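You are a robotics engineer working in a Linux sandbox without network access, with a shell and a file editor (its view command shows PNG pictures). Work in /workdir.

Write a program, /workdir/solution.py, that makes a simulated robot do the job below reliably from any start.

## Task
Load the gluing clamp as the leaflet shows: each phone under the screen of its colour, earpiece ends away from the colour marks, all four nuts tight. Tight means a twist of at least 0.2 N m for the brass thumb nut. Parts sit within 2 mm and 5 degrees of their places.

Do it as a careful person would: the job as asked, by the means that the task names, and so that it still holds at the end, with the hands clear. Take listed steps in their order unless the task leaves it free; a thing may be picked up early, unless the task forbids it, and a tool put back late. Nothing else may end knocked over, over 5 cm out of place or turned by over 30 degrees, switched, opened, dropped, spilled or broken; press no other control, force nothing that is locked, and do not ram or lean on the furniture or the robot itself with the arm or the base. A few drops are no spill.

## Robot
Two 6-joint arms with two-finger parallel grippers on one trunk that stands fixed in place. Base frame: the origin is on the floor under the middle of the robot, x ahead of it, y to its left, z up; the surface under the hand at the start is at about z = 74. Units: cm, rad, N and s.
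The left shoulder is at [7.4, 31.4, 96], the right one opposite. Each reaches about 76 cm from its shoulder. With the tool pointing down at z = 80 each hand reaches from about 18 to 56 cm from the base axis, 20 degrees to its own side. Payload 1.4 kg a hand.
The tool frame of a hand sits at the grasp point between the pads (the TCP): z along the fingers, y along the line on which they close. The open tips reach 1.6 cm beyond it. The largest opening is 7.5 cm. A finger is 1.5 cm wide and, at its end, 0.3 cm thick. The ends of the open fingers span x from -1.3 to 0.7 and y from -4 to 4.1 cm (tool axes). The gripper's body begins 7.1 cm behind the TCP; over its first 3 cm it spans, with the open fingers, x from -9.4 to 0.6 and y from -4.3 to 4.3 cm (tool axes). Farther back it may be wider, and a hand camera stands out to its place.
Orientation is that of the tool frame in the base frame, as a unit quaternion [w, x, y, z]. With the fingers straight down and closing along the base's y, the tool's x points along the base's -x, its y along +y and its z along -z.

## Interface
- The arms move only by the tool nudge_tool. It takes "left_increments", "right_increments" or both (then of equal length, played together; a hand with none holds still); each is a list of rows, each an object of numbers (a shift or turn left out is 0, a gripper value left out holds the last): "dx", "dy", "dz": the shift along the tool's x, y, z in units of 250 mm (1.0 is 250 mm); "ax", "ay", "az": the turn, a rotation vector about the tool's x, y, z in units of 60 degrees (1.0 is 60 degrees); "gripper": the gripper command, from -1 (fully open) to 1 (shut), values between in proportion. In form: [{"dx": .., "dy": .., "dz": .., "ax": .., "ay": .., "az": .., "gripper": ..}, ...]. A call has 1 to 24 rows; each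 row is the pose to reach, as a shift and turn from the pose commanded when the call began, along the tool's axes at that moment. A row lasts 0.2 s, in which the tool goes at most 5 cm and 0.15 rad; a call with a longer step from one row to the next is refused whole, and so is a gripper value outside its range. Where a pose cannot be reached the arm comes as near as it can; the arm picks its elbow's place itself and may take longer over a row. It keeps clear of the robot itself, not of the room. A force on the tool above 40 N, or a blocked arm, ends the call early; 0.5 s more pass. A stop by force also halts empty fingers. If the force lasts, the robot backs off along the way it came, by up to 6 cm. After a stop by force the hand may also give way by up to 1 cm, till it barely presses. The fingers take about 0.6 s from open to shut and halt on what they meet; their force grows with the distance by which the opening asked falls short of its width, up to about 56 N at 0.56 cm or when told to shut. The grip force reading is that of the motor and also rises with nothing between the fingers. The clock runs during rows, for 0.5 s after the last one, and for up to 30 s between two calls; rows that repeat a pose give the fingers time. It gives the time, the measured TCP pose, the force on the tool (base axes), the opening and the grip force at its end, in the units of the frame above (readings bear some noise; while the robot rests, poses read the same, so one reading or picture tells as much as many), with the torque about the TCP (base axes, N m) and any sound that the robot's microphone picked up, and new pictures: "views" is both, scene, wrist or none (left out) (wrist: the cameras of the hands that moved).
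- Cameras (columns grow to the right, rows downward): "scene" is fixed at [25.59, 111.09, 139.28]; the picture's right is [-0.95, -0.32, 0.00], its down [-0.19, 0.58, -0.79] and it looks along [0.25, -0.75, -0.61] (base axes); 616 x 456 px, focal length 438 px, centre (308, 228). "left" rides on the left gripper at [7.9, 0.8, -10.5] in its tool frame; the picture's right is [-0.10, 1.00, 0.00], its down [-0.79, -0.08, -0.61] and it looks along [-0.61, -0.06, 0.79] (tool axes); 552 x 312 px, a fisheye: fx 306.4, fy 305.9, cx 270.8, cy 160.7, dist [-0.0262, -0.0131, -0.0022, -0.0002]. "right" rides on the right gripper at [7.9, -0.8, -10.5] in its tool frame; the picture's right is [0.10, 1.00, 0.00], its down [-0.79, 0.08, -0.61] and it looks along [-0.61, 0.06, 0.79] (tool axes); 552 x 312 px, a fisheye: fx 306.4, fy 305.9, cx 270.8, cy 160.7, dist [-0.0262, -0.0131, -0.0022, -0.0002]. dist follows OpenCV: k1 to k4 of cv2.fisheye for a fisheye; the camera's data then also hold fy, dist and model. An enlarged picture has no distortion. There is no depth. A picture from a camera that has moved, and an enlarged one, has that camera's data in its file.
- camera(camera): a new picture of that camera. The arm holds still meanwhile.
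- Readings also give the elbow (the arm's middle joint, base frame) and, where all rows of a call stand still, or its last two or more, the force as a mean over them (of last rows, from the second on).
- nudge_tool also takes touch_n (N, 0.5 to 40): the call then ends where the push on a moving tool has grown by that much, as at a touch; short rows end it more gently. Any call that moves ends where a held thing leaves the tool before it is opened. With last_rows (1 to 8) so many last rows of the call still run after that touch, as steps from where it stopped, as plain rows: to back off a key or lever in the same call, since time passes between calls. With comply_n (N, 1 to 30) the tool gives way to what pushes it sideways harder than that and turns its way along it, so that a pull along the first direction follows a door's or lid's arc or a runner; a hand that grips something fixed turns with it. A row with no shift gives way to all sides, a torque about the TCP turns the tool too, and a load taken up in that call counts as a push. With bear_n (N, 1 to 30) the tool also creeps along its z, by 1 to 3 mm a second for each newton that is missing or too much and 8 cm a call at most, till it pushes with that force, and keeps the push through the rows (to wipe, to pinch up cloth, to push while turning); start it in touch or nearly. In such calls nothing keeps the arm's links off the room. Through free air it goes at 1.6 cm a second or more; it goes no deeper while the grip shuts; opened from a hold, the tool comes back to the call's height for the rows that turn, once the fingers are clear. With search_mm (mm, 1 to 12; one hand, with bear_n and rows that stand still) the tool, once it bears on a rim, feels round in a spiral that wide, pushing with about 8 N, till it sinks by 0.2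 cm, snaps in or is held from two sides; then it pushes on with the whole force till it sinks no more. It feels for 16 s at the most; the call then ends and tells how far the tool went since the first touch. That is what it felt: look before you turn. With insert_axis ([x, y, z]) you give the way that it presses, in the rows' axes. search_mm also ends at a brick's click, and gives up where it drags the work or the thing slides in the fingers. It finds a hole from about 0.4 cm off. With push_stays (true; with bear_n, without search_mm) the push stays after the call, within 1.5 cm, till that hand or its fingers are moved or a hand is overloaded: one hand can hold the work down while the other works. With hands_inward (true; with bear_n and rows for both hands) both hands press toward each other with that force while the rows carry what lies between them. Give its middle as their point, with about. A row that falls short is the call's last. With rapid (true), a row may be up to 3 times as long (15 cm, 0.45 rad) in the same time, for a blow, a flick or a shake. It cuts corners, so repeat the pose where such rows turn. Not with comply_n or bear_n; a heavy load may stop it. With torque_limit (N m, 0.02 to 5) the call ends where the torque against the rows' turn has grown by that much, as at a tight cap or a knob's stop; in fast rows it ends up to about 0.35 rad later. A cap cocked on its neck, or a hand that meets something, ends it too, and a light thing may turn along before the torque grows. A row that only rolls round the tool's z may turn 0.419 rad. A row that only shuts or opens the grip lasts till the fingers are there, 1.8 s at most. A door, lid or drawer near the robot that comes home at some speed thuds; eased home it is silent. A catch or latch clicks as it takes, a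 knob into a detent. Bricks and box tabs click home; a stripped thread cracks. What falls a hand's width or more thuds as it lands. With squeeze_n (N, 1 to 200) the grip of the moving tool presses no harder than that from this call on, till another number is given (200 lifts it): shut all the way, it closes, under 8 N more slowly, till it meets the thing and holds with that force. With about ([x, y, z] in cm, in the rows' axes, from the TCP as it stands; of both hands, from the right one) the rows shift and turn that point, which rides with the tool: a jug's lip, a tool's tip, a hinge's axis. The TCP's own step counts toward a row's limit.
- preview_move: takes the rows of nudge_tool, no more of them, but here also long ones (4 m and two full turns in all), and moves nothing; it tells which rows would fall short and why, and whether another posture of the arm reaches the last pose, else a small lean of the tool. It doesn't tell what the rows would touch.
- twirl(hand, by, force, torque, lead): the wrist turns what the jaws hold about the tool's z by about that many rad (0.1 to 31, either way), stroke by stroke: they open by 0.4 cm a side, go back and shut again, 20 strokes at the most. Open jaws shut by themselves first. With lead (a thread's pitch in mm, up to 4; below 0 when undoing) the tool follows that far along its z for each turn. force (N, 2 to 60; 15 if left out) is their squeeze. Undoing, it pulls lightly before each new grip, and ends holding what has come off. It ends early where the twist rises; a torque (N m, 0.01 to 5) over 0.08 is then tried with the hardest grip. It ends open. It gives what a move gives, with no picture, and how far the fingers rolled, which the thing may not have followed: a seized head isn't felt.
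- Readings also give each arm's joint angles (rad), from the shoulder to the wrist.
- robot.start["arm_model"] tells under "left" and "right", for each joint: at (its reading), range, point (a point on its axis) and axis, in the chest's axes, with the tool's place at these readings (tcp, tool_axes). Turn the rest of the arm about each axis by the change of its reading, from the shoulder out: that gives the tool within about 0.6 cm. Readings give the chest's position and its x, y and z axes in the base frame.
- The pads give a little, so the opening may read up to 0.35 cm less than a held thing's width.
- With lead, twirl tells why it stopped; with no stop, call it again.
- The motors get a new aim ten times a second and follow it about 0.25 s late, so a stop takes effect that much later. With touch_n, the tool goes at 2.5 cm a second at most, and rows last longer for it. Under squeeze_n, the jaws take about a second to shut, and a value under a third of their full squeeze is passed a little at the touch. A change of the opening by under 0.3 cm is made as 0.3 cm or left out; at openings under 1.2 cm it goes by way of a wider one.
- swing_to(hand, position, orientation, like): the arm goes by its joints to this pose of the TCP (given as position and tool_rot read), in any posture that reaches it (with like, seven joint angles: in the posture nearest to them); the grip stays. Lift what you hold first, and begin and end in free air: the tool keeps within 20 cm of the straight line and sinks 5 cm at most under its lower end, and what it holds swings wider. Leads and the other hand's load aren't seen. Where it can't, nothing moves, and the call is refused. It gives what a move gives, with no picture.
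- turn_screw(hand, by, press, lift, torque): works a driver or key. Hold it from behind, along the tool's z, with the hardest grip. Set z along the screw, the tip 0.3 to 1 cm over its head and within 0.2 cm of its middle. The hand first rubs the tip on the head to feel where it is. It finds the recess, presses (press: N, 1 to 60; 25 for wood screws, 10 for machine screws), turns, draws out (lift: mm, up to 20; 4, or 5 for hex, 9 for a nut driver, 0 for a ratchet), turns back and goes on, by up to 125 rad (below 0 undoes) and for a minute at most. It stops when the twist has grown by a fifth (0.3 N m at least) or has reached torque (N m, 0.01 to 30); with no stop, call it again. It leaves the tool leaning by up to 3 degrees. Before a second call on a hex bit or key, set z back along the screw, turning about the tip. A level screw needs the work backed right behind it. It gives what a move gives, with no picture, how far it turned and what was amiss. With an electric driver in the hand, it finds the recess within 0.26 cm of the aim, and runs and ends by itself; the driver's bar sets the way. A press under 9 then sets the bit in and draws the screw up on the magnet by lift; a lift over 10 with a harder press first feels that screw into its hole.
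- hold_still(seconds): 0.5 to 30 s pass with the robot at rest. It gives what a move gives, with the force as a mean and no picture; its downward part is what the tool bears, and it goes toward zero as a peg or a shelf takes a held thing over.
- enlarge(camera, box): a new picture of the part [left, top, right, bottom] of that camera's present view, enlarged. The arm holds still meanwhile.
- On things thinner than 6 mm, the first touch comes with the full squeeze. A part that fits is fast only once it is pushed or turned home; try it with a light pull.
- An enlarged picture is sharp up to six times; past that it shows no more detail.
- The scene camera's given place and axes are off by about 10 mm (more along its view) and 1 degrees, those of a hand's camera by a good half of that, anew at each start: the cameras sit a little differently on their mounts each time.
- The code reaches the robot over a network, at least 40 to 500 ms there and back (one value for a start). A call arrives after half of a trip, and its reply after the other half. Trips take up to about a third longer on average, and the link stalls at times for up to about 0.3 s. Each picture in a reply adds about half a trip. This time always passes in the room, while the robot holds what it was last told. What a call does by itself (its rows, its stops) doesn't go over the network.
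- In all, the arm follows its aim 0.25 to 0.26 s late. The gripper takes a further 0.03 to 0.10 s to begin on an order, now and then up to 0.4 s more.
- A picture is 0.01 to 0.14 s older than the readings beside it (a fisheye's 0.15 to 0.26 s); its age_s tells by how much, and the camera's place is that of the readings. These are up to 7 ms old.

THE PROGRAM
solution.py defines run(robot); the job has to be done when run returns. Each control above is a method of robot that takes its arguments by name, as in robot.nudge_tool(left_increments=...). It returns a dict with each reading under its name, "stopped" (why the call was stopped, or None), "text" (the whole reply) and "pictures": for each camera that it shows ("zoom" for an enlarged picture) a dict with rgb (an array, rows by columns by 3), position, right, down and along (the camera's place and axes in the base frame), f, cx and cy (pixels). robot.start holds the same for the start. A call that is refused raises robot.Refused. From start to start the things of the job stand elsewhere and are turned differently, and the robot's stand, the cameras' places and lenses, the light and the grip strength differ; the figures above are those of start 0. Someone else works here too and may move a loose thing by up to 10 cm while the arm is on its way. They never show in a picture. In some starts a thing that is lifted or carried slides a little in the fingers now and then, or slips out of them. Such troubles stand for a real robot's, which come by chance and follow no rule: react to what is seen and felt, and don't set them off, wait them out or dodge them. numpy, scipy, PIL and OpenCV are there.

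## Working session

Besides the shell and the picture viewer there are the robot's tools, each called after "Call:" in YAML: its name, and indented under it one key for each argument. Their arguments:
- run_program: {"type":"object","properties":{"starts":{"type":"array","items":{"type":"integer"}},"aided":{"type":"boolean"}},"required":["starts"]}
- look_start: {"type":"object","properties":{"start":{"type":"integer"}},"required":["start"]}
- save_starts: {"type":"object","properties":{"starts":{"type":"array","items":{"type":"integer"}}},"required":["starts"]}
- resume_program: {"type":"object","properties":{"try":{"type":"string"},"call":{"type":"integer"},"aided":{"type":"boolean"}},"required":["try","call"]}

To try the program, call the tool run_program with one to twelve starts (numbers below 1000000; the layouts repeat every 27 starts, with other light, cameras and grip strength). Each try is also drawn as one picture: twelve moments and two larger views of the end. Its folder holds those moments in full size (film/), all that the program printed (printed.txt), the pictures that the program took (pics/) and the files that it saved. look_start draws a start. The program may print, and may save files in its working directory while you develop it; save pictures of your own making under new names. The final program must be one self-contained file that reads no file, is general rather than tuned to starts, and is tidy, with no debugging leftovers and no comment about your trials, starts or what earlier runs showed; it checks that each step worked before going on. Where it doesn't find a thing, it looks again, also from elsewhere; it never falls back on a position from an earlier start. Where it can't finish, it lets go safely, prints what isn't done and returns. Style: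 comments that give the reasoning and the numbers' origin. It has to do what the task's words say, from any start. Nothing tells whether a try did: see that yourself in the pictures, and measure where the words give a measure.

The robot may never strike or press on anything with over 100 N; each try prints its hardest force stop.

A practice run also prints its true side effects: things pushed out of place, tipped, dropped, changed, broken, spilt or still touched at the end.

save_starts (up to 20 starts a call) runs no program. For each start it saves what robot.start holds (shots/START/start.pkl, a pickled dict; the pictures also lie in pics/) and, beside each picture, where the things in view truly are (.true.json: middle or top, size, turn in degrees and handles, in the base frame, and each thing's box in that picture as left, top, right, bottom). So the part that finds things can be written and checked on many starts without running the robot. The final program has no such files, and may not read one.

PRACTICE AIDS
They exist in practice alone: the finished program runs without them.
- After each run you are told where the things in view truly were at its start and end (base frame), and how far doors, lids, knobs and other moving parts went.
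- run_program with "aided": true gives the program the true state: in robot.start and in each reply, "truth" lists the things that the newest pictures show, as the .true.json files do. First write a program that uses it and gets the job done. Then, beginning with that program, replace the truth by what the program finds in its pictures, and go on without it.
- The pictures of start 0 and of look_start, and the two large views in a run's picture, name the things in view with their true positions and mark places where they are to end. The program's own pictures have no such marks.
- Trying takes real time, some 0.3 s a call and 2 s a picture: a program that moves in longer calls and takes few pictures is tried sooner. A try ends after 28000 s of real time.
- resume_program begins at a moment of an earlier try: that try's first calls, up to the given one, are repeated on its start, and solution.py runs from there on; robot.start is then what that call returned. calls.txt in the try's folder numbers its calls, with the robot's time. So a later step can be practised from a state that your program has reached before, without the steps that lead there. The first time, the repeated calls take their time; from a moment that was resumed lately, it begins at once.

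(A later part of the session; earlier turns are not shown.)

```bash
cd /workdir && cat src/80_nuts.py src/90_job.py
```

```text
# ---------------------------------------------------------------- the studs and the nuts

NUT_DOWN = PHONE['gold'].thick + SCREEN['gold'].thick + PAD.thick + PLATEN.thick + BAR.thick + NUT.thick
RUN_DOWN = 29  # rad; at a pitch of 0.125 cm, 0.58 of the 0.75 cm from a stud's first thread to the bar
TIGHT = 0.35  # N m: the 0.2 asked, and room for the error of a twist reckoned from the motors
AJAR = 3.9  # the opening between strokes


class Clamp(Hands):
    """Works the nuts. The far ones are out of reach of an upright hand, so a tilted one swings round the stud."""

    def __init__(self, robot):
        super().__init__(robot)
        self.home = None  # where the bed stood before it was pulled

    def stroke(self, nut, widest):
        """The hand's tilt, and its headings over the widest clockwise stroke that it can make round the nut."""
        arm, obstacles, ways = self.left, self.obstacles(nut), []
        centre = shift(*apply(self.bed.T, (*nut.seat[:2, 3], NUT_DOWN)))
        yaws = arm.bearing(centre[:3, 3]) + np.arange(12, -13, -1) * 0.125
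        for tilt in STEEP_TILTS:
            costs = np.array([self.pose_cost(arm, centre @ nut_pinch(1.15, yaw, tilt), AJAR, obstacles)
                              for yaw in yaws])
            for i, j in ((i, j) for i in range(25) for j in range(i + 4, min(i + int(widest / 0.125), 24) + 2)):
                cost = costs[i:j].max() + (tilt / 0.45) ** 2 + abs(i + j - 25) / 50 - 4 * np.log(j - i - 1)
                ways.append((cost, tilt, yaws[i:j]))
        cost, tilt, yaws = min(ways, key=cost_of)
        if cost == np.inf:
            raise Trouble('the hand finds no room to turn a nut')
        note('STROKE', nut.seat[:3, 3], cost, tilt / DEG, (yaws[[0, -1]] - arm.bearing(centre[:3, 3])) / DEG)  # dev
        return tilt, yaws

    @staticmethod
    def grasp(nut, tilt, yaw, lower=0.0):
        """The tips reach past the rim, which is 0.9 cm thick, and stay 0.25 over the bar."""
        return shift(*nut.T[:3, 3]) @ nut_pinch(1.15 + lower, yaw, tilt)

    def spot_nut(self, nut):
        if not (self.spot(self.left.look(CLOSE_UP), nut, 1.5) or self.spot(self.left.look(), nut, 3)):
            # One that has a turn or two of thread cannot have come off.
            if nut.turned < 10:
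                self.withdraw(self.left)
                self.lose(nut)
            raise Trouble('a nut is not made out on its stud')

    def straddle(self, nut, tilt, yaw):
        """Lowers the open fingers round a nut."""
        arm, self.attempt = self.left, self.grasp(nut, tilt, yaw)
        self.travel(arm, arm.within_reach(lifted(self.attempt, 3)), opening=AJAR)
        self.spot_nut(nut)
        arm.go(self.grasp(nut, tilt, yaw), speed=1.0)

    def seize(self, nut, tilt, yaw):
        """Shuts the fingers once a picture shows the nut's rim between the pads."""
        arm = self.left
        for _ in range(4):
            self.spot_nut(nut)
            miss = gap(self.grasp(nut, tilt, yaw), arm.T)
            note('  seize', miss[:3])  # dev
            if norm(miss[:2]) < 0.45 and abs(miss[2]) < 0.3:
                arm.grip(0)
                if self.holds(arm, NUT):
                    return
                arm.grip(AJAR)
            arm.hop(arm.joints_for(self.grasp(nut, tilt, yaw)))
        raise Trouble('the fingers miss a nut')

    def swing(self, nut, tilt, yaws, lower=0.0):
        """Swings the hand round a nut; returns the twist against a clockwise turn, the joints' friction included."""
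        arm = self.left
        aims, _ = arm.lead([arm.solve(self.grasp(nut, tilt, yaw, lower)) for yaw in yaws])
        with suppress(Short):
            arm.play(aims + aims[-1:] * 2)
        return arm.reply['left_moment'][2]

    def run_down(self, nut):
        """Screws a nut on to just over the bar: one end pressed alone would lever the other up elevenfold."""
        arm, (tilt, yaws) = self.left, self.stroke(nut, 3.0)
        self.straddle(nut, tilt, yaws[0])
        while True:
            self.seize(nut, tilt, yaws[0])
            # Aimed a little low, the hand sets the threads into each other and follows them.
            twist = self.swing(nut, tilt, yaws[1:], 0.1)
            nut.turned += yaws[0] - yaws[-1]
            note('RUN', nut.turned, twist, nut.T[2, 3] - self.bed.T[2, 3], gap(self.grasp(nut, tilt, yaws[-1]), arm.T)[:3], arm.opening)  # dev
            arm.grip(AJAR)
            if nut.turned > RUN_DOWN - 1 or twist > 0.25:
                return self.withdraw(arm, 3)
            self.swing(nut, tilt, yaws[-2::-1])

    def draw_up(self, nut):
        """Makes one stroke in short steps. Returns the angle at which the nut is tight, infinite if it is not."""
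        arm, (tilt, yaws) = self.left, self.stroke(nut, 2.5)
        self.straddle(nut, tilt, yaws[0])
        # A step with open fingers shows what the joints' own friction adds to the reading.
        friction, yaw, twist = self.swing(nut, tilt, yaws[1:2]), yaws[1], 0.0
        self.seize(nut, tilt, yaw)
        log = []  # dev
        while yaw > yaws[-1] and twist < TIGHT:
            # Once the bar bears, the twist grows by up to 3 N m a rad; only a free nut gets longer steps.
            yaw = max(yaws[-1], yaw - (0.22 if twist < 0.12 and yaws[1] - yaw > 0.25 else 0.11))
            twist = self.swing(nut, tilt, [yaw], 0.05) - np.clip(friction, 0.03, 0.15)
            log.append('%.0f:%.2f' % ((yaws[1] - yaw) / DEG, twist))  # dev
        nut.turned += yaws[1] - yaw
        note('DRAW', nut.seat[:2, 3], nut.turned, friction, *log, gap(self.grasp(nut, tilt, yaw), arm.T)[:3], arm.opening)  # dev
        arm.grip(AJAR)
        self.withdraw(arm, 3)
        return yaws[1] - yaw if twist >= TIGHT else np.inf

    def tighten(self):
        """Draws the nuts up in turn, crosswise. Each eases the others, so in the end all must hold in one round."""
        nuts = [t for t in self.things if t.shape is NUT]
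        nuts.sort(key=lambda t: (t.seat[0, 3] * t.seat[1, 3] > 0, t.seat[0, 3]), reverse=True)
        for nut in nuts:
            if nut.turned < RUN_DOWN - 1:
                self.run_down(nut)
                ckpt(self, 'run down')  # dev
        due = nuts
        for _ in range(25):
            angles = [self.draw_up(nut) for nut in due]
            # The fingers may turn by 0.4 rad before they bear on the knurl.
            if due is nuts and max(angles) < 0.6:
                return
            due = [nut for nut, angle in zip(due, angles) if angle == np.inf] or nuts
        raise Trouble('the nuts do not get tight')

    def pull(self, stud, length):
        """Pinches a stud's tip, given in the bed's frame, and pulls it toward the colour marks."""
        arm, obstacles, way = self.left, self.obstacles(), -length * unit(self.home[:3, 0] * (1, 1, 0))

        def at(hold):
            return shift(*apply(self.bed.T, stud)) @ hold
        holds = [(tilt, nut_pinch(1.25, arm.bearing(apply(self.bed.T, stud)) + aside, tilt))
                 for tilt in STEEP_TILTS for aside in (0, -0.35, 0.35)]
        cost, hold = min((((tilt / 0.6) ** 2 + self.pose_cost(arm, at(hold), AJAR, obstacles), hold)
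                          for tilt, hold in holds), key=cost_of)
        if cost == np.inf:
            raise Trouble('the hand finds no room to pull the bed')
        self.attempt = at(hold)
        self.travel(arm, arm.within_reach(lifted(at(hold), 3)), opening=AJAR)
        for _ in range(2):
            if not (self.spot_bed(arm.look(CLOSE_UP)) or self.spot_bed(arm.look())):
                raise Trouble('the bed is not made out')
            arm.hop(arm.joints_for(at(hold)))
        arm.grip(0)
        note('PULL', stud, length, 180 - slope(hold) / DEG, gap(at(hold), arm.T)[:3], arm.opening)  # dev
        if arm.opening < 0.25:
            raise Trouble('the fingers missed a stud')
        arm.drag(way)
        # The bed turns about the stud at its other end, more or less.
        other = shift(stud[0], -stud[1])
        self.move_bed(self.bed.T @ other @ turn(z=length / (2 * stud[1])) @ inv(other))
        arm.grip(AJAR)
        self.withdraw(arm, 3)

    def draw_bed(self):
        """Walks the bed 3.8 cm nearer, of the 5 allowed, and turns it by 8 degrees toward the arm.

        Pulled at one end, it slides under half the force.
        """
        studs = np.array([(-STUD_U, side * STUD_V, STUD_TOP) for side in (1, -1)])
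        for _ in range(7):
            # It is always measured from the same place, so that the arm's errors drop out.
            view = self.view_of(apply(self.bed.T if self.home is None else self.home, (-4, 0, 2)), 24, 0)
            if not any(map(self.spot_bed, self.tour(*view))):
                raise Trouble('the bed is not made out')
            self.home = self.bed.T if self.home is None else self.home
            lags = (5.7, 1.9) + (apply(inv(self.home) @ self.bed.T, studs) - studs)[:, 0]
            note('LAGS', lags, gap(self.home, self.bed.T) * [1, 1, 1, 57, 57, 57])  # dev
            if lags.mean() < 0.45:
                return
            self.pull(studs[lags.argmax()], min(lags.max() + 0.5, 2 * lags.mean(), 4))


# ---------------------------------------------------------------- the job

def leaflet():
    """The leaflet's steps: for each, the parts with their seats in the bed's frame."""
    steps, w = [], 0.0
    for shapes in (PHONE, SCREEN, dict.fromkeys(COLOURS, PAD), dict.fromkeys(COLOURS, PLATEN)):
        w += shapes['gold'].thick
        steps.append([(shapes[colour], shift(0, NEST_V[colour], w)) for colour in COLOURS])
    steps.append([(BAR, flat(side * STUD_U, 0, w + BAR.thick, np.pi / 2)) for side in (-1, 1)])
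    # A nut drops 0.8 cm over a stud's tip before the threads meet.
    steps.append([(NUT, shift(su * STUD_U, sv * STUD_V, STUD_TOP + NUT.thick - 0.8)) for su, sv in CORNERS[::-1]])
    return steps


STEPS = leaflet()
SEATS = [seat for step in STEPS for seat in step]


class Job(Clamp):
    """Decides what to do next from where the things are, so that a mishap is mended like any other state."""

    drawn = False  # whether the bed has been pulled nearer

    def seated(self, shape, seat):
        return next((t for t in self.things
                     if t.shape is shape and t.seat is not None and norm((t.seat - seat)[:2, 3]) < 1), None)

    def next_step(self):
        """The number of the first step that is not done, and its free seats."""
        for number, step in enumerate(STEPS):
            free = [(shape, seat) for shape, seat in step if not self.seated(shape, seat)]
            if free:
                return number, free
        return len(STEPS), []

    def stray(self):
        """The topmost of the things that lie on the bed but not in their place."""
        return max((t for t in self.things if t.seat is None and self.bed.covers(t.T[:3, 3])),
                   key=lambda t: t.T[2, 3], default=None)

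    def seat_for(self, thing, seats):
        return min((seat for shape, seat in seats if shape is thing.shape),
                   key=lambda seat: norm((self.bed.T @ seat - thing.T)[:2, 3]))

    def landing(self, shape, seat):
        """Where the hand has to bring a part: bars and nuts to the studs' tips."""
        return self.bed.T @ (lifted(seat, STUD_TOP + shape.thick - seat[2, 3]) if shape in (BAR, NUT) else seat)

    def clear(self, thing, T, margin):
        """Whether the thing would have that much room all round if it lay at T."""
        points = self.obstacles(thing).points
        return not Thing(thing.shape, T).covers(points[points[:, 2] > T[2, 3] - thing.shape.thick + 0.3], margin).any()

    def free_spots(self, thing):
        """Poses, in groups by preference, to lay a thing down for a new hold: on a bare stand or on the mat."""
        shape = thing.shape
        yaws = np.arange(0, shape.period or 0.1, np.pi / 6)
        if shape not in (BAR, NUT):
            yield [lifted(T, shape.thick - SCREEN['gold'].thick) @ turn(z=yaw) for T in self.stands
                   for yaw in yaws if abs(np.sin(yaw)) < 0.6]
        for us, vs in (((-13.5,), (0, 9, -9)), ((-14, -8, -3, 1), (20, -20)), ((-14, -8, -3), (25, -25, 31, -31))):
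            yield [self.bed.T @ flat(u, v, shape.thick - BED.thick, yaw) for u in us for v in vs for yaw in yaws]

    def relay(self, thing, seat):
        """The cheapest (cost, arm, hold, spot) to a spot from which the left arm can finish, or None."""
        best, goal = (np.inf,), self.landing(thing.shape, seat)
        arms = [arm for arm in self.arms if self.best_hold(arm, thing, thing.T, thing.T)]
        least = self.best_hold(self.left, thing, None, goal) if arms else None
        for spots in self.free_spots(thing) if least else ():
            for spot in spots:
                onward = self.clear(thing, spot, 1.5) and self.best_hold(self.left, thing, spot, goal)
                for arm in arms if onward and onward[0] < best[0] else ():
                    way = self.best_hold(arm, thing, thing.T, spot)
                    if way and way[0] + onward[0] < best[0]:
                        best = way[0] + onward[0], arm, *way[1:]
            if best[0] < least[0] + 4:
                break
        return best if best[0] < np.inf else None

    def rake(self, thing):
        """The best (arm, way, end) to push a thing toward where it can be pinched with ease, or None."""
        arm, obstacles, start = self.nearer(thing.T[:3, 3]), self.obstacles(thing), flat(*thing.T[:3, 3], heading(thing.T))

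        def tool(point, tilt, roll):
            point = apply(start, point - (0, 0, thing.shape.thick - 0.2))
            return pose(point) @ tool_axes(arm.bearing(point), tilt) @ turn(z=roll) @ shift(*-TIP)

        def awkwardness(T):
            # Where there is no hold yet, the nearer the wrist of a tilted one comes, the better.
            wrists = [apply(T @ pinch(0, -3, yaw, TILTS[-1]), -arm.chain.hand) for yaw in (0, np.pi)]
            beyond = norm((wrists - arm.chain.base)[:, :2]).min() - 53
            hold = self.best_hold(arm, thing, T, T) if beyond < 1 else None
            return min(hold[0], 12) if hold else 14 + max(beyond, 0)
        best = awkwardness(start), None
        for points, poses in shoves(thing.shape):
            # Rolled so that the fingers' flat side leads, the hand can tilt more and reach 5 cm farther.
            sideways = (inv(tool(points[0], 0, 0)) @ start)[1, :3] @ (points[1] - points[0])
            rolled = [(tilt, np.sign(sideways) * np.pi / 2) for tilt in (43 * DEG, 49 * DEG, 55 * DEG)]
            for tilt, roll in [(tilt, 0) for tilt in STEEP_TILTS[2:]] + rolled * int(abs(sideways) > 1.2):
                way = [tool(point, tilt, roll) for point in points]
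                costs = [self.pose_cost(arm, T, 0, obstacles) for T in way]
                if max(costs[:5]) < 1.5:
                    break
            for n in range(1, len(way)):
                end = start @ poses[n]
                if max(costs[:n + 1]) == np.inf or not self.clear(thing, end, min(0.8, 0.3 * n - 0.9)):
                    break
                if n % 2 and n > 1:
                    cost = awkwardness(end) + 0.1 * n + 0.2 * max(costs[:n + 1])
                    best = min(best, (cost, (arm, [inv(start) @ T for T in way[:n + 1]], poses[n])), key=cost_of)
        return best[1]

    def place(self, thing, seat, hold, end):
        note('PLAN', thing.shape.name, thing.T[:3, 3], 'to', seat[:3, 3], 'hold', hold[:3, 3], 180 - slope(hold) / DEG, 'roll', slope(end) / DEG)  # dev
        end = inv(self.bed.T) @ end
        # A close look may show that a thing on the bed is in its place after all.
        if self.approach(self.left, thing, hold) and not (
                self.bed.covers(thing.T[:3, 3]) and self.check(self.left.look(CLOSE_UP), thing, seat)):
            self.take(self.left, thing, hold)
            self.put(self.left, thing, end, seat)

    def move(self, thing, arm, hold, spot):
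        note('RELAY', arm.side, thing.shape.name, thing.T[:3, 3], 'to', spot[:3, 3], heading(spot) / DEG, 'hold', hold[:3, 3], 180 - slope(hold) / DEG)  # dev
        if self.approach(arm, thing, hold):
            self.take(arm, thing, hold)
            self.set_down(arm, thing, spot)

    def shove(self, thing, arm, way, end):
        note('RAKE', arm.side, thing.shape.name, thing.T[:3, 3], heading(thing.T) / DEG, 'by', gap(thing.T, thing.T @ end) * [1, 1, 1, 57, 57, 57], 'from', apply(way[0], TIP), len(way) - 1, 180 - slope(way[0]) / DEG)  # dev
        planned = thing.T
        self.look_at(thing)
        if norm(gap(planned, thing.T) * (1, 1, 0, 0, 0, 6)) < 1.2:
            self.push(arm, thing, way, end)
            self.look_at(thing)
            if norm((thing.T - planned)[:2, 3]) < 0.25 * norm(end[:2, 3]):
                raise Trouble(f'the {thing.shape.name} does not slide')

    def next_things(self, free):
        """The things to deal with next, each with its seat, nearest first."""
        wanted = [t for t in self.things if t.seat is None and any(t.shape is shape for shape, _ in free)]
        # What lies loose on the bed is in the way, and goes first.
        stray = self.stray()
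        if stray:
            return [(stray, self.seat_for(stray, free if stray in wanted else SEATS))]
        return [(t, next(seat for shape, seat in free if shape is t.shape))
                for t in sorted(wanted, key=lambda t: norm((t.T - self.bed.T)[:2, 3]))]

    def advance(self, free):
        """Brings one thing to its seat, or else nearer to it."""
        shapes, pairs = [shape for shape, _ in free], self.next_things(free)
        if shapes == [BAR] and not self.drawn and not self.stray():
            # The last bar's place may be so far off that the hand would have to roll it by over 8 degrees.
            way = self.best_hold(self.left, Thing(BAR, None), None, self.landing(*free[0]))
            note('far bar', way and way[0], way and slope(way[2]) / DEG)  # dev
            if not way or slope(way[2]) > 8.5 * DEG:
                self.draw_bed()
                self.drawn = True
                return
        ways = [(self.best_hold(self.left, t, t.T, self.landing(t.shape, seat)), t, seat)
                for t, seat in pairs if t.shape in shapes]
        # The bar that lies nearer to the bed goes first, to leave room for such a pull.
        direct = min(((way[0] + 2 * rank * (t.shape is BAR), t, seat, *way[1:])
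                      for rank, (way, t, seat) in enumerate(ways) if way), key=cost_of, default=(np.inf,))
        note('direct cost', direct[0])  # dev
        # An awkward hold is riskier than a second pick.
        for thing, seat in pairs if direct[0] > 2.5 else ():
            way = self.relay(thing, seat)
            if way and way[0] < direct[0] - 1:
                return self.move(thing, *way[1:])
        if direct[0] < np.inf:
            return self.place(*direct[1:])
        if self.missing(shapes):
            self.search(shapes)
            if self.missing(shapes):
                raise Trouble(f'a {shapes[0].kind} is not found')
            return
        for thing, seat in pairs:
            if not thing.followed:
                # From afar it may have been seen wrongly.
                thing.followed = True
                return self.lose(thing)
            way = not self.bed.covers(thing.T[:3, 3]) and self.rake(thing)
            if way:
                return self.shove(thing, *way)
            thing.followed = False
        raise Trouble(f'no hold is found for the {pairs[0][0].shape.name}')

    def take(self, arm, thing, hold):
        """Picks a thing up; a screen leaves its stand behind as an obstacle."""
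        self.pick(arm, thing, hold)
        place = self.load[2]
        if thing.shape.kind == 'screen' and abs(place[2, 3] - self.level - thing.shape.top) < 0.4 and not any(
                norm((place - T)[:2, 3]) < 3 for T in self.stands):
            self.stands.append(place)

    def recover(self):
        """Frees the hands: what is still held goes back to where it lay, what has fallen is looked for."""
        if self.load:
            arm, thing, place = self.load
            try:
                if self.holds(arm, thing.shape):
                    self.withdraw(arm, 2)
                    self.set_down(arm, thing, place)
            except Trouble as trouble:
                print('While laying it back:', trouble)
        for arm in self.arms:
            with suppress(Trouble):
                if arm.T[2, 3] < self.level + 11:
                    arm.grip(min(arm.opening + 1.2, 7.5))
                    self.withdraw(arm, self.level + 12 - arm.T[2, 3])
        if self.load:
            thing, self.load = self.load[1], None
            self.lose(thing)

    def out_of_place(self, things, yaw):
        """Those of the things that a view of the bed from that many degrees aside does not show in their seats."""
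        known, off = self.bed.T, []
        for picture in self.tour(*self.view_of(apply(known, (-1, 0, 2)), 22, yaw)):
            for thing in things if self.spot_bed(picture) else ():
                seen = picture.sight(thing.shape, thing.T, 0.3, LEVEL, self.over(thing))
                miss = gap(thing.T, seen.T)
                note('INSPECT', thing.shape.name, seen.share, seen.colour, seen.cover, seen.count, miss * [1, 1, 1, 57, 57, 57])  # dev
                shown(picture, thing.shape, seen)  # dev
                if seen.cover > 0.35 and (seen.share < 0.4 or norm(miss[:2]) > 0.25 or abs(miss[5]) > 0.05):
                    off.append(thing)
        # The bed's pose from the postures in which it is loaded serves better than one from here.
        if norm((self.bed.T - known)[:3, 3]) < 3:
            self.move_bed(known)
        return off

    def inspect(self):
        """Looks over the tops of the stacks. What two views show out of place loses its seat, and gets a close look."""
        off = [thing for thing in self.things if thing.seat is not None and thing.shape not in (BAR, NUT)
               and not any(t.covers(thing.T[:3, 3], 1) and (t.T - thing.T)[2, 3] > 0.1 for t in self.things)]
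        for yaw in (0, 25):
            off = off and self.out_of_place(off, yaw)
        for thing in self.things:
            # Bars and nuts have to come off before anything under them.
            if thing in off or off and thing.shape in (BAR, NUT):
                thing.seat = None

    def work(self):
        """Goes on till every part is in its seat and the nuts are tight."""
        furthest, doubt, failures = 0, False, 0
        for _ in range(140):
            number, free = self.next_step()
            ckpt(self, number)  # dev
            if number == STOP: return  # dev
            if number > furthest:
                furthest, doubt, failures, self.failed = number, True, 0, []
            try:
                self.attempt = None
                if doubt and not self.stray() and not any(thing.turned for thing in self.things):
                    doubt = False
                    self.inspect()
                elif free:
                    self.advance(free)
                else:
                    return self.tighten()
            except Trouble as trouble:
                failures, doubt = failures + 1, True
                note('TROUBLE', trouble)  # dev
                if failures > MOST: raise  # dev
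                if failures > 15:
                    raise
                print('Trying again:', trouble)
                self.failed += [self.attempt] * (self.attempt is not None)
                self.recover()
        raise Trouble('the work does not get on')

    def leave(self):
        """Lets go of everything and takes the hands away."""
        with suppress(Trouble):
            self.recover()
        for arm in self.arms:
            with suppress(Trouble):
                self.park(arm)


def run(robot):
    job = Job(robot)
    try:
        job.survey()
        job.work()
        print('The clamp is loaded and all four nuts are tight.')
    except Trouble as trouble:
        left = [shape.name for shape, seat in SEATS if not job.seated(shape, seat)]
        print(f'Not done: {trouble}. Not in place: {", ".join(left) or "nothing"}; the nuts are not all tight.')
    job.leave()
```

```bash
cd /workdir && cat tmp/plan.py; cat tmp/ck.py; cat tmp/pics.py; cat dev/wrap.py; cat tools/build.sh
```

```text
exec(open('tmp/ck.py').read())
np.set_printoptions(precision=1,floatmode='fixed')
def ckpt(*a): pass
class R: pass
class M(Job):
    def approach(s,*a): return True
    def take(s,arm,t,hold):
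        if t.shape.kind=='screen' and not any(norm((t.T-T)[:2,3])<3 for T in s.stands): s.stands.append(t.T)
    def put(s,arm,t,end,seat):
        t.seat=seat; t.T=s.bed.T@seat
    def draw_bed(s): s.move_bed(s.bed.T@flat(-3.8,-.3,0,8*DEG)); print('  drawn')
    def tighten(s): pass
    def set_down(s,arm,t,spot): t.T=spot
    def push(s,arm,t,way,end): t.T=t.T@end
    def look_at(s,t): pass
    def lose(s,t): print('  look',t.shape.name)
    def inspect(s): pass
    def look_at(s,t): pass
    def search(s,*a): print('search')
    def recover(s): raise SystemExit
def truth(n):
    T={}
    for c in ['scene','left','right']:
        for t in json.load(open(f'shots/{n}/pics/000_{c}.true.json'))['things']: T[(t['name'],tuple(t['centre']))]=t
    return list(T.values())
def mock(n):
    r=R(); r.start=pickle.load(open(f'shots/{n}/start.pkl','rb')); J=M(r)
    for t in truth(n):
        w=t['name'].split(); col=[c for c in COLOURS if c in w]
        sh=BED if 'bed' in w else PHONE[col[0]] if 'phone' in w else SCREEN[col[0]] if 'screen' in w else PAD if 'pad' in w else PLATEN if 'platen' in w else BAR if 'bar' in w else NUT if 'nut' in w else None
        if sh is None: continue
        yaw=(t['yaw']+90+90*(sh is BAR))*DEG
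        th=Thing(sh,flat(*t['centre'][:2],74+sh.top,yaw))
        if sh is NUT: th.T=shift(z=-.4)@th.T@turn(z=-yaw)@turn(y=-.8)
        if sh is BED: J.bed=th
        else: J.things.append(th)
    bx,by=J.bed.T[:2,3]
    while sum(t.shape is NUT for t in J.things)<4:
        th=Thing(NUT,flat(bx-J.random.uniform(21,25),by+J.random.uniform(-20,20),75.8))
        if J.clear(th,th.T,1.5): J.things.append(th)
    return J
if __name__=='__main__':
  quiet='q' in sys.argv
  _n=note
  def note(*a):
    if not(quiet and (a[0]=='PLAN' and a[7]<30 and a[9]<3 or a[0]=='direct cost')): _n(*a,' %.0fs'%(time.time()-t0))
  for n in [a for a in sys.argv[1:] if a!='q']:
    J=mock(n); print('== start',n,J.bed.T[:2,3],[(t.shape.name,t.T[:2,3],round(heading(t.T)/DEG)) for t in J.things if t.shape is BAR],[s.name for s in J.missing(COUNT)]); t0=time.time()
    try: J.work()
    except SystemExit: print('FAILED')
    else:
      for t in J.things:
        if t.shape is NUT: J.stroke(t,3.0)
exec(open('dev/common.py').read())
exec(open('dev/wrap.py').read())
def note(*a): print(*[('%.2f' % x if isinstance(x, (float, np.floating)) else x) for x in a])
def shown(*a): pass
def load(path):
    H=Job.__new__(Job); n,H.__dict__=Unpk(open(path,'rb')).load(); return H
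MOST=3
exec(open('tmp/ck.py').read())
from functools import lru_cache
@lru_cache(20)
def logs(run):
    L=pickle.load(open(f'runs/{run}/log.pkl','rb')); seen=pickle.load(open(f'runs/{run}/seen.pkl','rb'))
    cks=sorted(int(f.split('_')[-1][:-4]) for f in glob.glob(f'runs/{run}/ck_*.pkl'))
    return L,seen,cks
@lru_cache(50)
def job(run,n): return load(f'runs/{run}/ck_{n}.pkl')
def state(run,n):
    cks=logs(run)[2]; return job(run,max([c for c in cks if c<=n] or cks[:1]))
def pic(run,n):
    L=logs(run)[0]; H=state(run,n)
    k,p=next(iter(L[n][3].items())); P=Picture(dict(p,rgb=cv2.imdecode(p['png'],1))); side=L[n][1]['camera']; arm=getattr(H,side)
    k=max(i for i in range(n) if side+'_joint angles' in L[i][2]); q0,o0=arm.q,arm.opening; arm.take(L[k][2])
    P.arm,P.q,P.opening,P.n=arm,arm.q,arm.opening,n; arm.q,arm.opening=q0,o0
    return arm.locate(P)


# ---- dev wrapper
import pickle, time, base64, zlib, sys, traceback, io
np.set_printoptions(suppress=True, precision=2, linewidth=220, floatmode='fixed')
LOG = None
NOTES = sys.stdout
RESUME = globals().get('RESUME')
STOP = None; MOST = 6
def note(*a):
    print('[%d %.0f]' % (LOG.n, LOG.t) if LOG else '', *[('%.2f' % x if isinstance(x, (float, np.floating)) else x) for x in a], file=NOTES, flush=True)
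class Log:
    def __init__(s, robot):
        s.r = robot; s.L = []; s.start = robot.start; s.Refused = robot.Refused; s.n = 0; s.t = 0; s.seen = []; s.base = 0
        s.add('start', {}, robot.start, 0)
    def add(s, n, k, r, dt):
        pics = {c: dict({a: b for a, b in p.items() if a != 'rgb'}, png=cv2.imencode('.jpg', np.asarray(p['rgb']), [1, 97, cv2.IMWRITE_JPEG_SAMPLING_FACTOR, 0x111111])[1]) for c, p in (r.get('pictures') or {}).items()}
        s.L.append((n, k, dict({a: b for a, b in r.items() if a not in ('pictures', 'text')}, real=dt), pics)); s.t = r.get('time_s', s.t)
    def __getattr__(s, n):
        if n.startswith('__'): raise AttributeError(n)
        f = getattr(s.r, n)
        def g(**k):
            t = time.time()
            try: r = f(**k)
            except s.Refused as e:
                note('REFUSED', n, e); s.n += 1; s.add(n, k, {}, 0); raise
            s.n += 1; s.add(n, k, r, time.time() - t); return r
        return g
    def save(s): pickle.dump(s.L, open('log.pkl', 'wb')); pickle.dump(s.seen, open('seen.pkl', 'wb'))
def shown(p, shape, seen): LOG.seen.append((p.n, shape.name, inv(p.T) @ seen.T, seen.share, inv(p.hand[0][1]) @ p.T, p.opening))
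def all_shapes(): return {s.name: s for s in globals().values() if isinstance(s, Shape)} | {s.name: s for s in COUNT}
class Pk(pickle.Pickler):
    def persistent_id(s, o):
        if isinstance(o, Shape): return ('shape', o.name)
        if isinstance(o, Log): return ('log', 0)
        if isinstance(o, type) and globals().get(o.__name__) is o and not o.__module__.startswith(('scipy', 'numpy')): return ('class', o.__name__)
        if isinstance(o, dict) and 'pictures' in o: return ('dict', {k: v for k, v in o.items() if k != 'pictures'})
class Unpk(pickle.Unpickler):
    def persistent_load(s, p): return all_shapes()[p[1]] if p[0] == 'shape' else LOG if p[0] == 'log' else globals()[p[1]] if p[0] == 'class' else p[1]
def ckpt(H, label=''):
    n = LOG.base + LOG.n
    with open('ck_%d.pkl' % n, 'wb') as f: Pk(f).dump((n, H.__dict__))
    note('CKPT', n, label)
def restore(cls):
    H = cls.__new__(cls); LOG.base, H.__dict__ = Unpk(io.BytesIO(zlib.decompress(base64.b64decode(RESUME)))).load(); return H
real_run = globals().get('run')
def run(robot):
    global LOG, NOTES
    NOTES = open('notes.txt', 'w')
    LOG = Log(robot); t = time.time(); c = time.process_time()
    try: (globals().get('experiment') or real_run)(LOG)
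    except Exception as e: traceback.print_exc(file=NOTES); print('CRASH', repr(e))
    finally:
        note('END real %.0f cpu %.0f' % (time.time() - t, time.process_time() - c)); LOG.save()
#!/bin/bash
# [CK=runs/x/ck_N.pkl] build.sh [experiment.py] : dev build;  build.sh final : final build
cd /workdir
if [ "$1" = final ]; then cat src/[0-9]*.py | grep -v '# dev$' > solution.py
else ( cat src/[0-9]*.py; [ -n "$CK" ] && python3 -c "import sys,zlib,base64;print('RESUME =',base64.b64encode(zlib.compress(open(sys.argv[1],'rb').read())))" $CK; cat dev/wrap.py "$@" ) > solution.py; fi
python3 -m py_compile solution.py && wc -l solution.py
```

```bash
cd /workdir && cp -r src src_bak_027 && cat tmp/free.py; timeout 100 python3 tmp/free.py | tail -120
```

```text
import re,glob,numpy as np
num=lambda s:[float(x) for x in re.findall(r'-?\d+\.\d+',s)]
R={}
for f in sorted(glob.glob('runs/027_start*/notes.txt')):
    for l in open(f):
        b=l.split('] ',1)[-1]
        if b.startswith('  free'): fr=num(b)
        if b.startswith('CHECK'):
            k=b.split('[')[0].split()[-1]
            R.setdefault(k,[]).append((f.split('start')[1].split('/')[0],l.split()[0][1:],(fr if k not in('bar','nut') else [])+num(b)))
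np.set_printoptions(precision=2,suppress=True,linewidth=200)
for k,r in R.items():
    a=np.array([x[2] for x in r]); m=np.median(a,0); s=1.48*np.median(abs(a-m),0)+0.01
    print(k,len(a),'\n med',m,'\n sd ',s)
    for x,row in zip(r,a):
        if (abs(row-m)/s).max()>(4.5 if k not in ('bar','nut') else 3): print('   ',x[0],x[1],row)
phone 37 
 med [ 0.88  0.88  0.04  0.    0.01  0.05 -0.1   0.04  0.04  0.    0.01  0.01 -0.07  0.04] 
 sd  [0.04 0.04 0.02 0.02 0.02 0.05 0.07 0.1  0.04 0.02 0.02 0.02 0.05 0.08]
    11 243 [ 0.86  0.86  0.04  0.02  0.    0.36 -0.28  0.1   0.04  0.02  0.01  0.03 -0.13  0.06]
screen 44 
 med [ 0.86  0.85  0.07 -0.01 -0.02  0.04 -0.14  0.01  0.05 -0.01  0.    0.   -0.04 -0.01] 
 sd  [0.07 0.05 0.05 0.04 0.05 0.14 0.13 0.11 0.05 0.04 0.01 0.02 0.03 0.12]
    10 307 [ 0.85  0.52  0.   -0.33  0.1  -1.11 -0.07 -1.86  0.   -0.33  0.1  -1.11 -0.07 -1.86]
    10 311 [ 0.87  0.82 -0.   -0.33  0.1  -1.22  0.05 -1.84  0.06 -0.34  0.01 -0.02 -0.04 -1.9 ]
pad 31 
 med [ 0.86  0.84  0.04 -0.01  0.01  0.07 -0.09  0.05  0.04 -0.01  0.    0.   -0.04  0.04] 
 sd  [0.07 0.07 0.07 0.04 0.02 0.2  0.1  0.17 0.08 0.04 0.01 0.02 0.05 0.17]
    2 369 [ 0.78  0.81  0.1  -0.04 -0.    0.22 -0.29 -0.91  0.09 -0.04  0.    0.01 -0.12 -0.92]
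    3 318 [ 0.81  0.74  0.05  0.05  0.01  0.54 -0.09 -0.2   0.05  0.05  0.01  0.54 -0.09 -0.2 ]
    3 381 [ 0.98  0.99  0.08 -0.06  0.08 -0.22  0.58  0.05  0.11 -0.06  0.   -0.01  0.01  0.01]
    5 307 [ 0.86  0.8  -0.02 -0.02  0.05  0.1   0.14  0.21 -0.02 -0.02  0.05  0.1   0.14  0.21]
    9 294 [ 0.71  0.63  0.01 -0.04 -0.    0.18 -0.28 -0.07  0.01 -0.04 -0.    0.18 -0.28 -0.07]
platen 30 
 med [ 0.91  0.9   0.02  0.   -0.03  0.03  0.   -0.04  0.    0.01 -0.01  0.01  0.03 -0.04] 
 sd  [0.05 0.05 0.05 0.05 0.02 0.2  0.09 0.15 0.07 0.05 0.01 0.02 0.05 0.15]
    1 487 [ 0.8   0.64 -0.02  0.04 -0.02  0.    0.05 -0.08 -0.02  0.04 -0.02  0.    0.05 -0.08]
    10 646 [ 0.98  0.97  0.32 -0.29 -0.03 -0.08  0.06  0.15  0.3  -0.29 -0.01  0.    0.05  0.14]
    6 750 [ 0.71  0.69  0.06 -0.05  0.15 -0.24  0.98 -0.14  0.21 -0.11 -0.    0.    0.08 -0.03]
bar 20 
 med [-0.04  0.15  0.15  0.38 -0.03  0.06] 
 sd  [0.06 0.18 0.13 0.45 0.25 0.12]
    3 672 [-0.02 -0.52 -0.06  0.77 -0.04 -0.11]
    3 920 [0.1  0.12 0.18 0.45 0.76 0.06]
nut 32 
 med [-0.04  0.01  0.04  0.06  0.48  0.  ] 
 sd  [0.04 0.02 0.09 0.19 0.31 0.01]
    1 772 [-0.04  0.09  0.2   0.18  0.86  0.  ]
    10 1030 [-0.01  0.09  0.03  0.15  0.33  0.  ]
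    10 1103 [-0.01  0.07  0.06 -0.59  0.97 -0.01]
    2 882 [-0.05  0.01 -0.05  0.67  0.01  0.  ]
    3 1038 [-0.03 -0.01 -0.03 -0.4   1.43 -0.01]
    5 656 [-0.07 -0.    0.11  0.67  0.23  0.  ]
```

```bash
cd /workdir && cat src/30_vision.py
```

```text
# ---------------------------------------------------------------- seeing

def luminance(c):
    return c @ np.array([0.3, 0.5, 0.2], np.float32)


# How much of a tint a colour has; an edge of that tint has more of it inside than outside.
TINTS = {
    'dark': lambda c: -luminance(c),
    'light': luminance,
    'black': lambda c: 0.5 * c.min(-1) - 1.5 * c.max(-1),
    'blue': lambda c: c[..., 2] - c[..., 0],
    'gold': lambda c: c[..., 0] - c[..., 2],
    'red': lambda c: c[..., 0] - 1.5 * c[..., 1],
    'orange': lambda c: np.minimum(c[..., 0] - c[..., 1], 3 * (c[..., 1] - c[..., 2])),
    'steel': lambda c: 2 * (c[..., 2] - c[..., 1]) + 0.5 * np.minimum(c[..., 1] - c[..., 0], 0),
}


def mat_colour(pictures):
    """The mat is the greenest of the large, bright, pale areas; it serves as the white balance."""
    c = np.vstack([p.rgb[::3, ::3].reshape(-1, 3) for p in pictures]).astype(float) + 1
    c = c[(c[:, 1] > 80) & (c.min(1) > 0.65 * c.max(1))]
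    green = c[:, 1] / c[:, ::2].max(1)
    low, high = np.percentile(green, (70, 95))
    return np.median(c[(green >= low) & (green <= high)], axis=0)


def colour_classes(rgb, mat):
    """Soft memberships, 0 to 1, by hue, saturation and brightness beside the mat's."""
    balanced = (rgb * (np.array([0.89, 1.0, 0.89]) / mat)).astype(np.float32)
    hue, sat, value = cv2.split(cv2.cvtColor(balanced, cv2.COLOR_RGB2HSV))

    def hues(low, high, soft=5):
        return ramp(np.abs(wrap(hue - (low + high) / 2, 360)), (high - low + soft) / 2, (high - low - soft) / 2)
    lit = ramp(value, 0.12, 0.22)
    # Blur thins a phone's rim, but leaves it a cast of over 0.11 where it is gold or blue.
    cast = (balanced[..., 2] - balanced[..., 0]) / (balanced[..., 2] + balanced[..., 0] + 0.02)
    return {
        'warm': ramp(cast, -0.04, -0.1),
        'cool': ramp(cast, 0.05, 0.11),
        'black': ramp(value, 0.52, 0.34) * ramp(sat * value, 0.24, 0.14),
        'dim': ramp(value / cv2.blur(value, (21, 21)).clip(0.05), 0.9, 0.65),
        'mat': ramp(balanced[..., 1] / balanced[..., ::2].mean(2).clip(0.01), 1.04, 1.09) * ramp(sat, 0.45, 0.3) * lit,
        'red': hues(-25, 5) * ramp(sat, 0.2, 0.35) * lit,
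        'orange': hues(6, 25) * ramp(sat, 0.4, 0.55) * lit,
        'gold': hues(21, 60) * ramp(sat, 0.22, 0.38) * lit,
        'blue': hues(195, 245) * ramp(sat, 0.35, 0.5) * lit,
        'brass': np.maximum(hues(30, 72) * ramp(sat, 0.25, 0.4) * lit, ramp(value, 1.35, 1.5)),
    }


class Sighting:
    """A fitted pose with its covariance, and the share and number of edge points that agree."""

    def __init__(self, T, spread, share=0.0, count=0):
        self.T, self.spread, self.share, self.count = T, spread, share, count
        self.colour = self.cover = self.merit = 0.0


class Picture:
    """A hand camera's picture. T is the camera's pose; `hand` lists (solid, pose) in the way."""

    def __init__(self, data, T=np.eye(4), mat=None, hand=()):
        self.rgb, self.T, self.mat, self.hand = np.asarray(data['rgb']), T, mat, list(hand)
        self.f = np.array([data['f'], data.get('fy') or data['f']], float)
        self.centre = np.array([data['cx'], data['cy']], float)
        self.lens = np.r_[data['dist'][::-1], 1] if data.get('model') == 'fisheye' else None
        self.smooth = cv2.GaussianBlur(self.rgb.astype(np.float32), (0, 0), 0.7)

    def pixel(self, points):
        X = apply(inv(self.T), points)
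        if self.lens is None:
            return X[..., :2] / np.maximum(X[..., 2:], 1e-3) * self.f + self.centre
        r = np.maximum(norm(X[..., :2]), 1e-9)
        angle = np.minimum(np.arctan2(r, X[..., 2]), 1.4)
        return X[..., :2] * (angle * np.polyval(self.lens, angle ** 2) / r)[..., None] * self.f + self.centre

    def ray(self, pixels):
        d = (pixels - self.centre) / self.f
        if self.lens is not None:
            angle = r = np.maximum(norm(d), 1e-9)
            for _ in range(10):
                angle = r / np.polyval(self.lens, angle ** 2)
            d = d * (np.tan(angle) / r)[..., None]
        return unit(np.c_[d, np.ones(len(d))]) @ self.T[:3, :3].T

    def ground(self, pixel, z):
        eye, ray = self.T[:3, 3], self.ray(np.array([pixel], float))[0]
        return eye + ray * (z - eye[2]) / min(ray[2], -0.3)

    def colours(self, pixels):
        """Pixel i covers i to i + 1 in the cameras' data, hence the half."""
        at = (pixels - 0.5).astype(np.float32)
        return cv2.remap(self.smooth, at[..., 0], at[..., 1], cv2.INTER_CUBIC, borderMode=cv2.BORDER_REPLICATE)

    def shows(self, points, others=()):
        pixels = self.pixel(points)
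        seen = (pixels > 3).all(1) & (pixels < np.array(self.rgb.shape[1::-1]) - 4).all(1)
        for bodies, margin in ((self.hand, 0.15), (others, 0.06)):
            for solid, T in bodies:
                back = inv(T)
                seen[seen] = ~solid.hides(apply(back, self.T[:3, 3]), apply(back, points[seen]), margin, 0.99)
        return seen

    def edges(self, shape, T, reach, others):
        """For each model edge point, the sight line to the best edge within `reach` rad across it."""
        eye = self.T[:3, 3]
        distance = norm(T[:3, 3] - eye)
        step = np.clip(min(6 * distance / self.f[0], 0.1 * shape.half[0]), 0.08, 0.3)
        blur = distance * max(3 / self.f[0], 1.5 * reach)
        points, along, out, tint = shape.edge_points(apply(inv(T), eye), step, blur)
        seen = self.shows(apply(T, points), others)
        if seen.sum() < 8:
            return None
        points, along, out, tint = points[seen], along[seen], out[seen], tint[seen]
        X, d = apply(T, points), along @ T[:3, :3].T
        across = unit(np.cross(X - eye, d))
        across *= np.sign((across * (out @ T[:3, :3].T)).sum(1))[:, None]
        at = self.pixel(X)
        tangent = unit(self.pixel(X + 1e-3 * d) - at)
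        normal = tangent[:, ::-1] * (-1, 1)
        gain = ((self.pixel(X + 1e-4 * norm(X - eye)[:, None] * across) - at) * normal).sum(1) / 1e-4
        normal *= np.sign(gain)[:, None]
        width = np.clip(reach * np.median(np.abs(gain)), 2, 45)
        offsets = np.arange(-int(width) - 3, int(width) + 4.0)
        profile = np.mean([self.colours((at + s * tangent)[:, None] + offsets[:, None] * normal[:, None])
                           for s in (-1.2, 0, 1.2)], axis=0)
        change = norm(profile[:, 2:] - profile[:, :-2])
        contrast = change.copy()
        for name in set(tint) - {'any'}:
            amount = TINTS[name](profile[tint == name])
            contrast[tint == name] = amount[:, :-2] - amount[:, 2:]
        contrast, middle, offsets = contrast[:, 1:-1], change[:, 1:-1], offsets[2:-2]
        # An edge is a peak of colour change with the right sense, above the grain of 4 grey levels.
        peak = (middle >= change[:, :-2]) & (middle > change[:, 2:]) & (contrast > np.maximum(4, 0.2 * middle))
        merit = peak * np.sqrt(np.abs(contrast)) * np.exp(-0.5 * (offsets / width) ** 2)
        i, j = np.arange(len(at)), merit.argmax(1)
        a, b, c = change[i, j], change[i, j + 1], change[i, j + 2]
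        offset = offsets[j] + np.clip(0.5 * (a - c) / np.minimum(a - 2 * b + c, -1e-6), -0.5, 0.5)
        weight = (merit[i, j] > 0) * np.clip(contrast[i, j] / 15, 0, 1)
        return points, along, self.ray(at + offset[:, None] * normal), np.abs(gain), weight

    def colour_score(self, shape, T, others):
        """Agreement of the patches with their colour classes, -1 to 1, and the share of them in view."""
        total, weights, cover = 0.0, 1e-9, []
        for colour, weight, points in shape.patches:
            points = apply(T, points)
            seen = self.shows(points, others)
            cover.append(seen.mean())
            if seen.any() and colour != 'dim':
                member = colour_classes(self.colours(self.pixel(points[seen])[None]), self.mat)[colour]
                total += weight * seen.mean() * (2 * member.mean() - 1)
                weights += abs(weight) * seen.mean()
        return total / weights, np.mean(cover)

    def right_way_round(self, shape, T, others):
        """Above 0 where a screen's slot and button are at the ends where the pose has them, below 0 if swapped."""
        a, b = shape.half
        u, v = np.meshgrid(np.linspace(0.78 * a, 0.98 * a, 20), np.linspace(-0.6 * b, 0.6 * b, 45))
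        slot = np.hypot(u - 0.886 * a, (np.abs(v) - 0.24 * b).clip(0))
        ring = np.hypot(u - 0.879 * a, v) - 0.15 * b
        score = 0.0
        for end in (-1, 1):
            points = apply(T, np.stack([end * u, v, 0 * u], -1))
            if self.shows(points.reshape(-1, 3), others).all():
                colours = self.colours(self.pixel(points))
                # The edges across the screen drop out with the median along them.
                ink = norm(colours - np.median(colours, axis=0)).astype(np.float32)
                fits = [cv2.matchTemplate(ink, np.exp(-(d[2:-2, 2:-2] / 0.12) ** 2).astype(np.float32),
                                          cv2.TM_CCOEFF_NORMED).max() for d in (slot, ring)]
                score += end * (fits[0] - fits[1])
        return score

    def sight(self, shape, T, reach, trust, others=()):
        found = fit([self], shape, T, reach, trust, others)
        found.colour, found.cover = self.colour_score(shape, found.T, others)
        found.merit = (found.share + found.colour) / 2
        return found

    def polish(self, shape, seen, trust, others=()):
        """Parallel edges let a fit catch on the wrong ones, so a poor one is tried again from round about."""
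        along = unit((seen.T - self.T)[:3, 3])
        for d in (0.4 * along, 0.25 * unit(np.cross(along, UP)), 0.2 * UP):
            for sense in (1, -1) if seen.share < 0.82 else ():
                other = self.sight(shape, shift(*sense * d) @ seen.T, 0.2, trust, others)
                seen = other if other.share > seen.share + 0.03 else seen
        return seen

    def candidates(self, shape, plane, radius, most, others=(), yaws=None):
        """Poses in a plane where the shape's colour patches match best, best first."""
        cell, size = 0.3, norm(shape.half) + 1.7
        k, n = int(size / cell) + 1, int((radius + size) / cell) + 1
        axis = np.arange(-n, n + 1) * cell
        points = apply(plane, np.stack(np.meshgrid(axis, axis, 0), -1).reshape(-1, 3))
        seen = self.shows(points, others).reshape(len(axis), -1)
        classes = colour_classes(self.colours(self.pixel(points).reshape(len(axis), -1, 2)), self.mat)
        maps = {colour: ((2 * classes[colour] - 1) * seen).astype(np.float32) for colour, _, _ in shape.patches}
        if yaws is None:
            # Steps that move the far corner by about 0.6 cm.
            yaws = np.linspace(0, shape.period, int(shape.period * size / 0.7) + 1, endpoint=False)
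        scores = np.zeros((len(yaws), 2 * (n - k) + 1, 2 * (n - k) + 1), np.float32)
        for score, yaw in zip(scores, yaws):
            kernels = {colour: np.zeros((2 * k + 1, 2 * k + 1), np.float32) for colour in maps}
            for colour, weight, spots in shape.patches:
                column, row = (np.round(apply(turn(z=yaw), spots)[:, :2] / cell).astype(int) + k).T
                np.add.at(kernels[colour], (row, column), weight / len(spots))
            for colour in maps:
                score += cv2.matchTemplate(maps[colour], kernels[colour], cv2.TM_CCORR)
        best, which = scores.max(0) / sum(abs(w) for _, w, _ in shape.patches), scores.argmax(0)
        found = []
        while len(found) < most and best.max() > 0.3:
            row, column = map(int, np.unravel_index(best.argmax(), best.shape))
            found.append(plane @ flat(axis[column + k], axis[row + k], 0, yaws[which[row, column]]))
            cv2.circle(best, (column, row), int(min(2.5, 1.6 * shape.half.min()) / cell), -1, -1)
        return found


def fit(pictures, shape, T, reach, trust, others=()):
    """Moves the pose T till the shape's edges lie on those in the pictures.

    `reach` is how far off they may be at first, in cm. `trust` is the guess's spread: sideways and
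    in height in cm, in slope and in heading in rad.
    """
    guess, prior = T, np.diag(np.repeat(trust, (2, 1, 2, 1)) ** -2.0)
    angle = reach / norm(T[:3, 3] - pictures[0].T[:3, 3])
    while True:
        found = [(p, p.edges(shape, T, angle, others)) for p in pictures]
        found = [(np.tile(p.T[:3, 3], (len(e[0]), 1)), *e) for p, e in found if e]
        if not found:
            return Sighting(guess, np.linalg.inv(prior))
        eye, points, along, rays, gain, weight = map(np.concatenate, zip(*found))
        for i in range(6):
            X = apply(T, points)
            normal = unit(np.cross(rays, along @ T[:3, :3].T)) * (gain / norm(X - eye))[:, None]
            error = (normal * (X - eye)).sum(1)
            J = np.c_[normal, np.cross(X - T[:3, 3], normal)]
            # Points that disagree lose their say as the limit, in pixels, shrinks.
            limit = np.maximum(0.6 * 0.7 ** i * angle * gain, 0.6)
            w = weight / (1 + (error / limit) ** 2) ** 2 / (2 * limit) ** 2
            spread = np.linalg.inv(J.T @ (J * w[:, None]) + prior)
            T = moved(T, -spread @ (J.T @ (w * error) + prior @ gap(guess, T)))
        if angle < 0.005:
            good = (weight > 0) & (np.abs(error) < np.maximum(1.0, 0.025 * gain / norm(X - eye)))
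            return Sighting(T, spread, good.mean(), good.sum())
        angle /= 2
```

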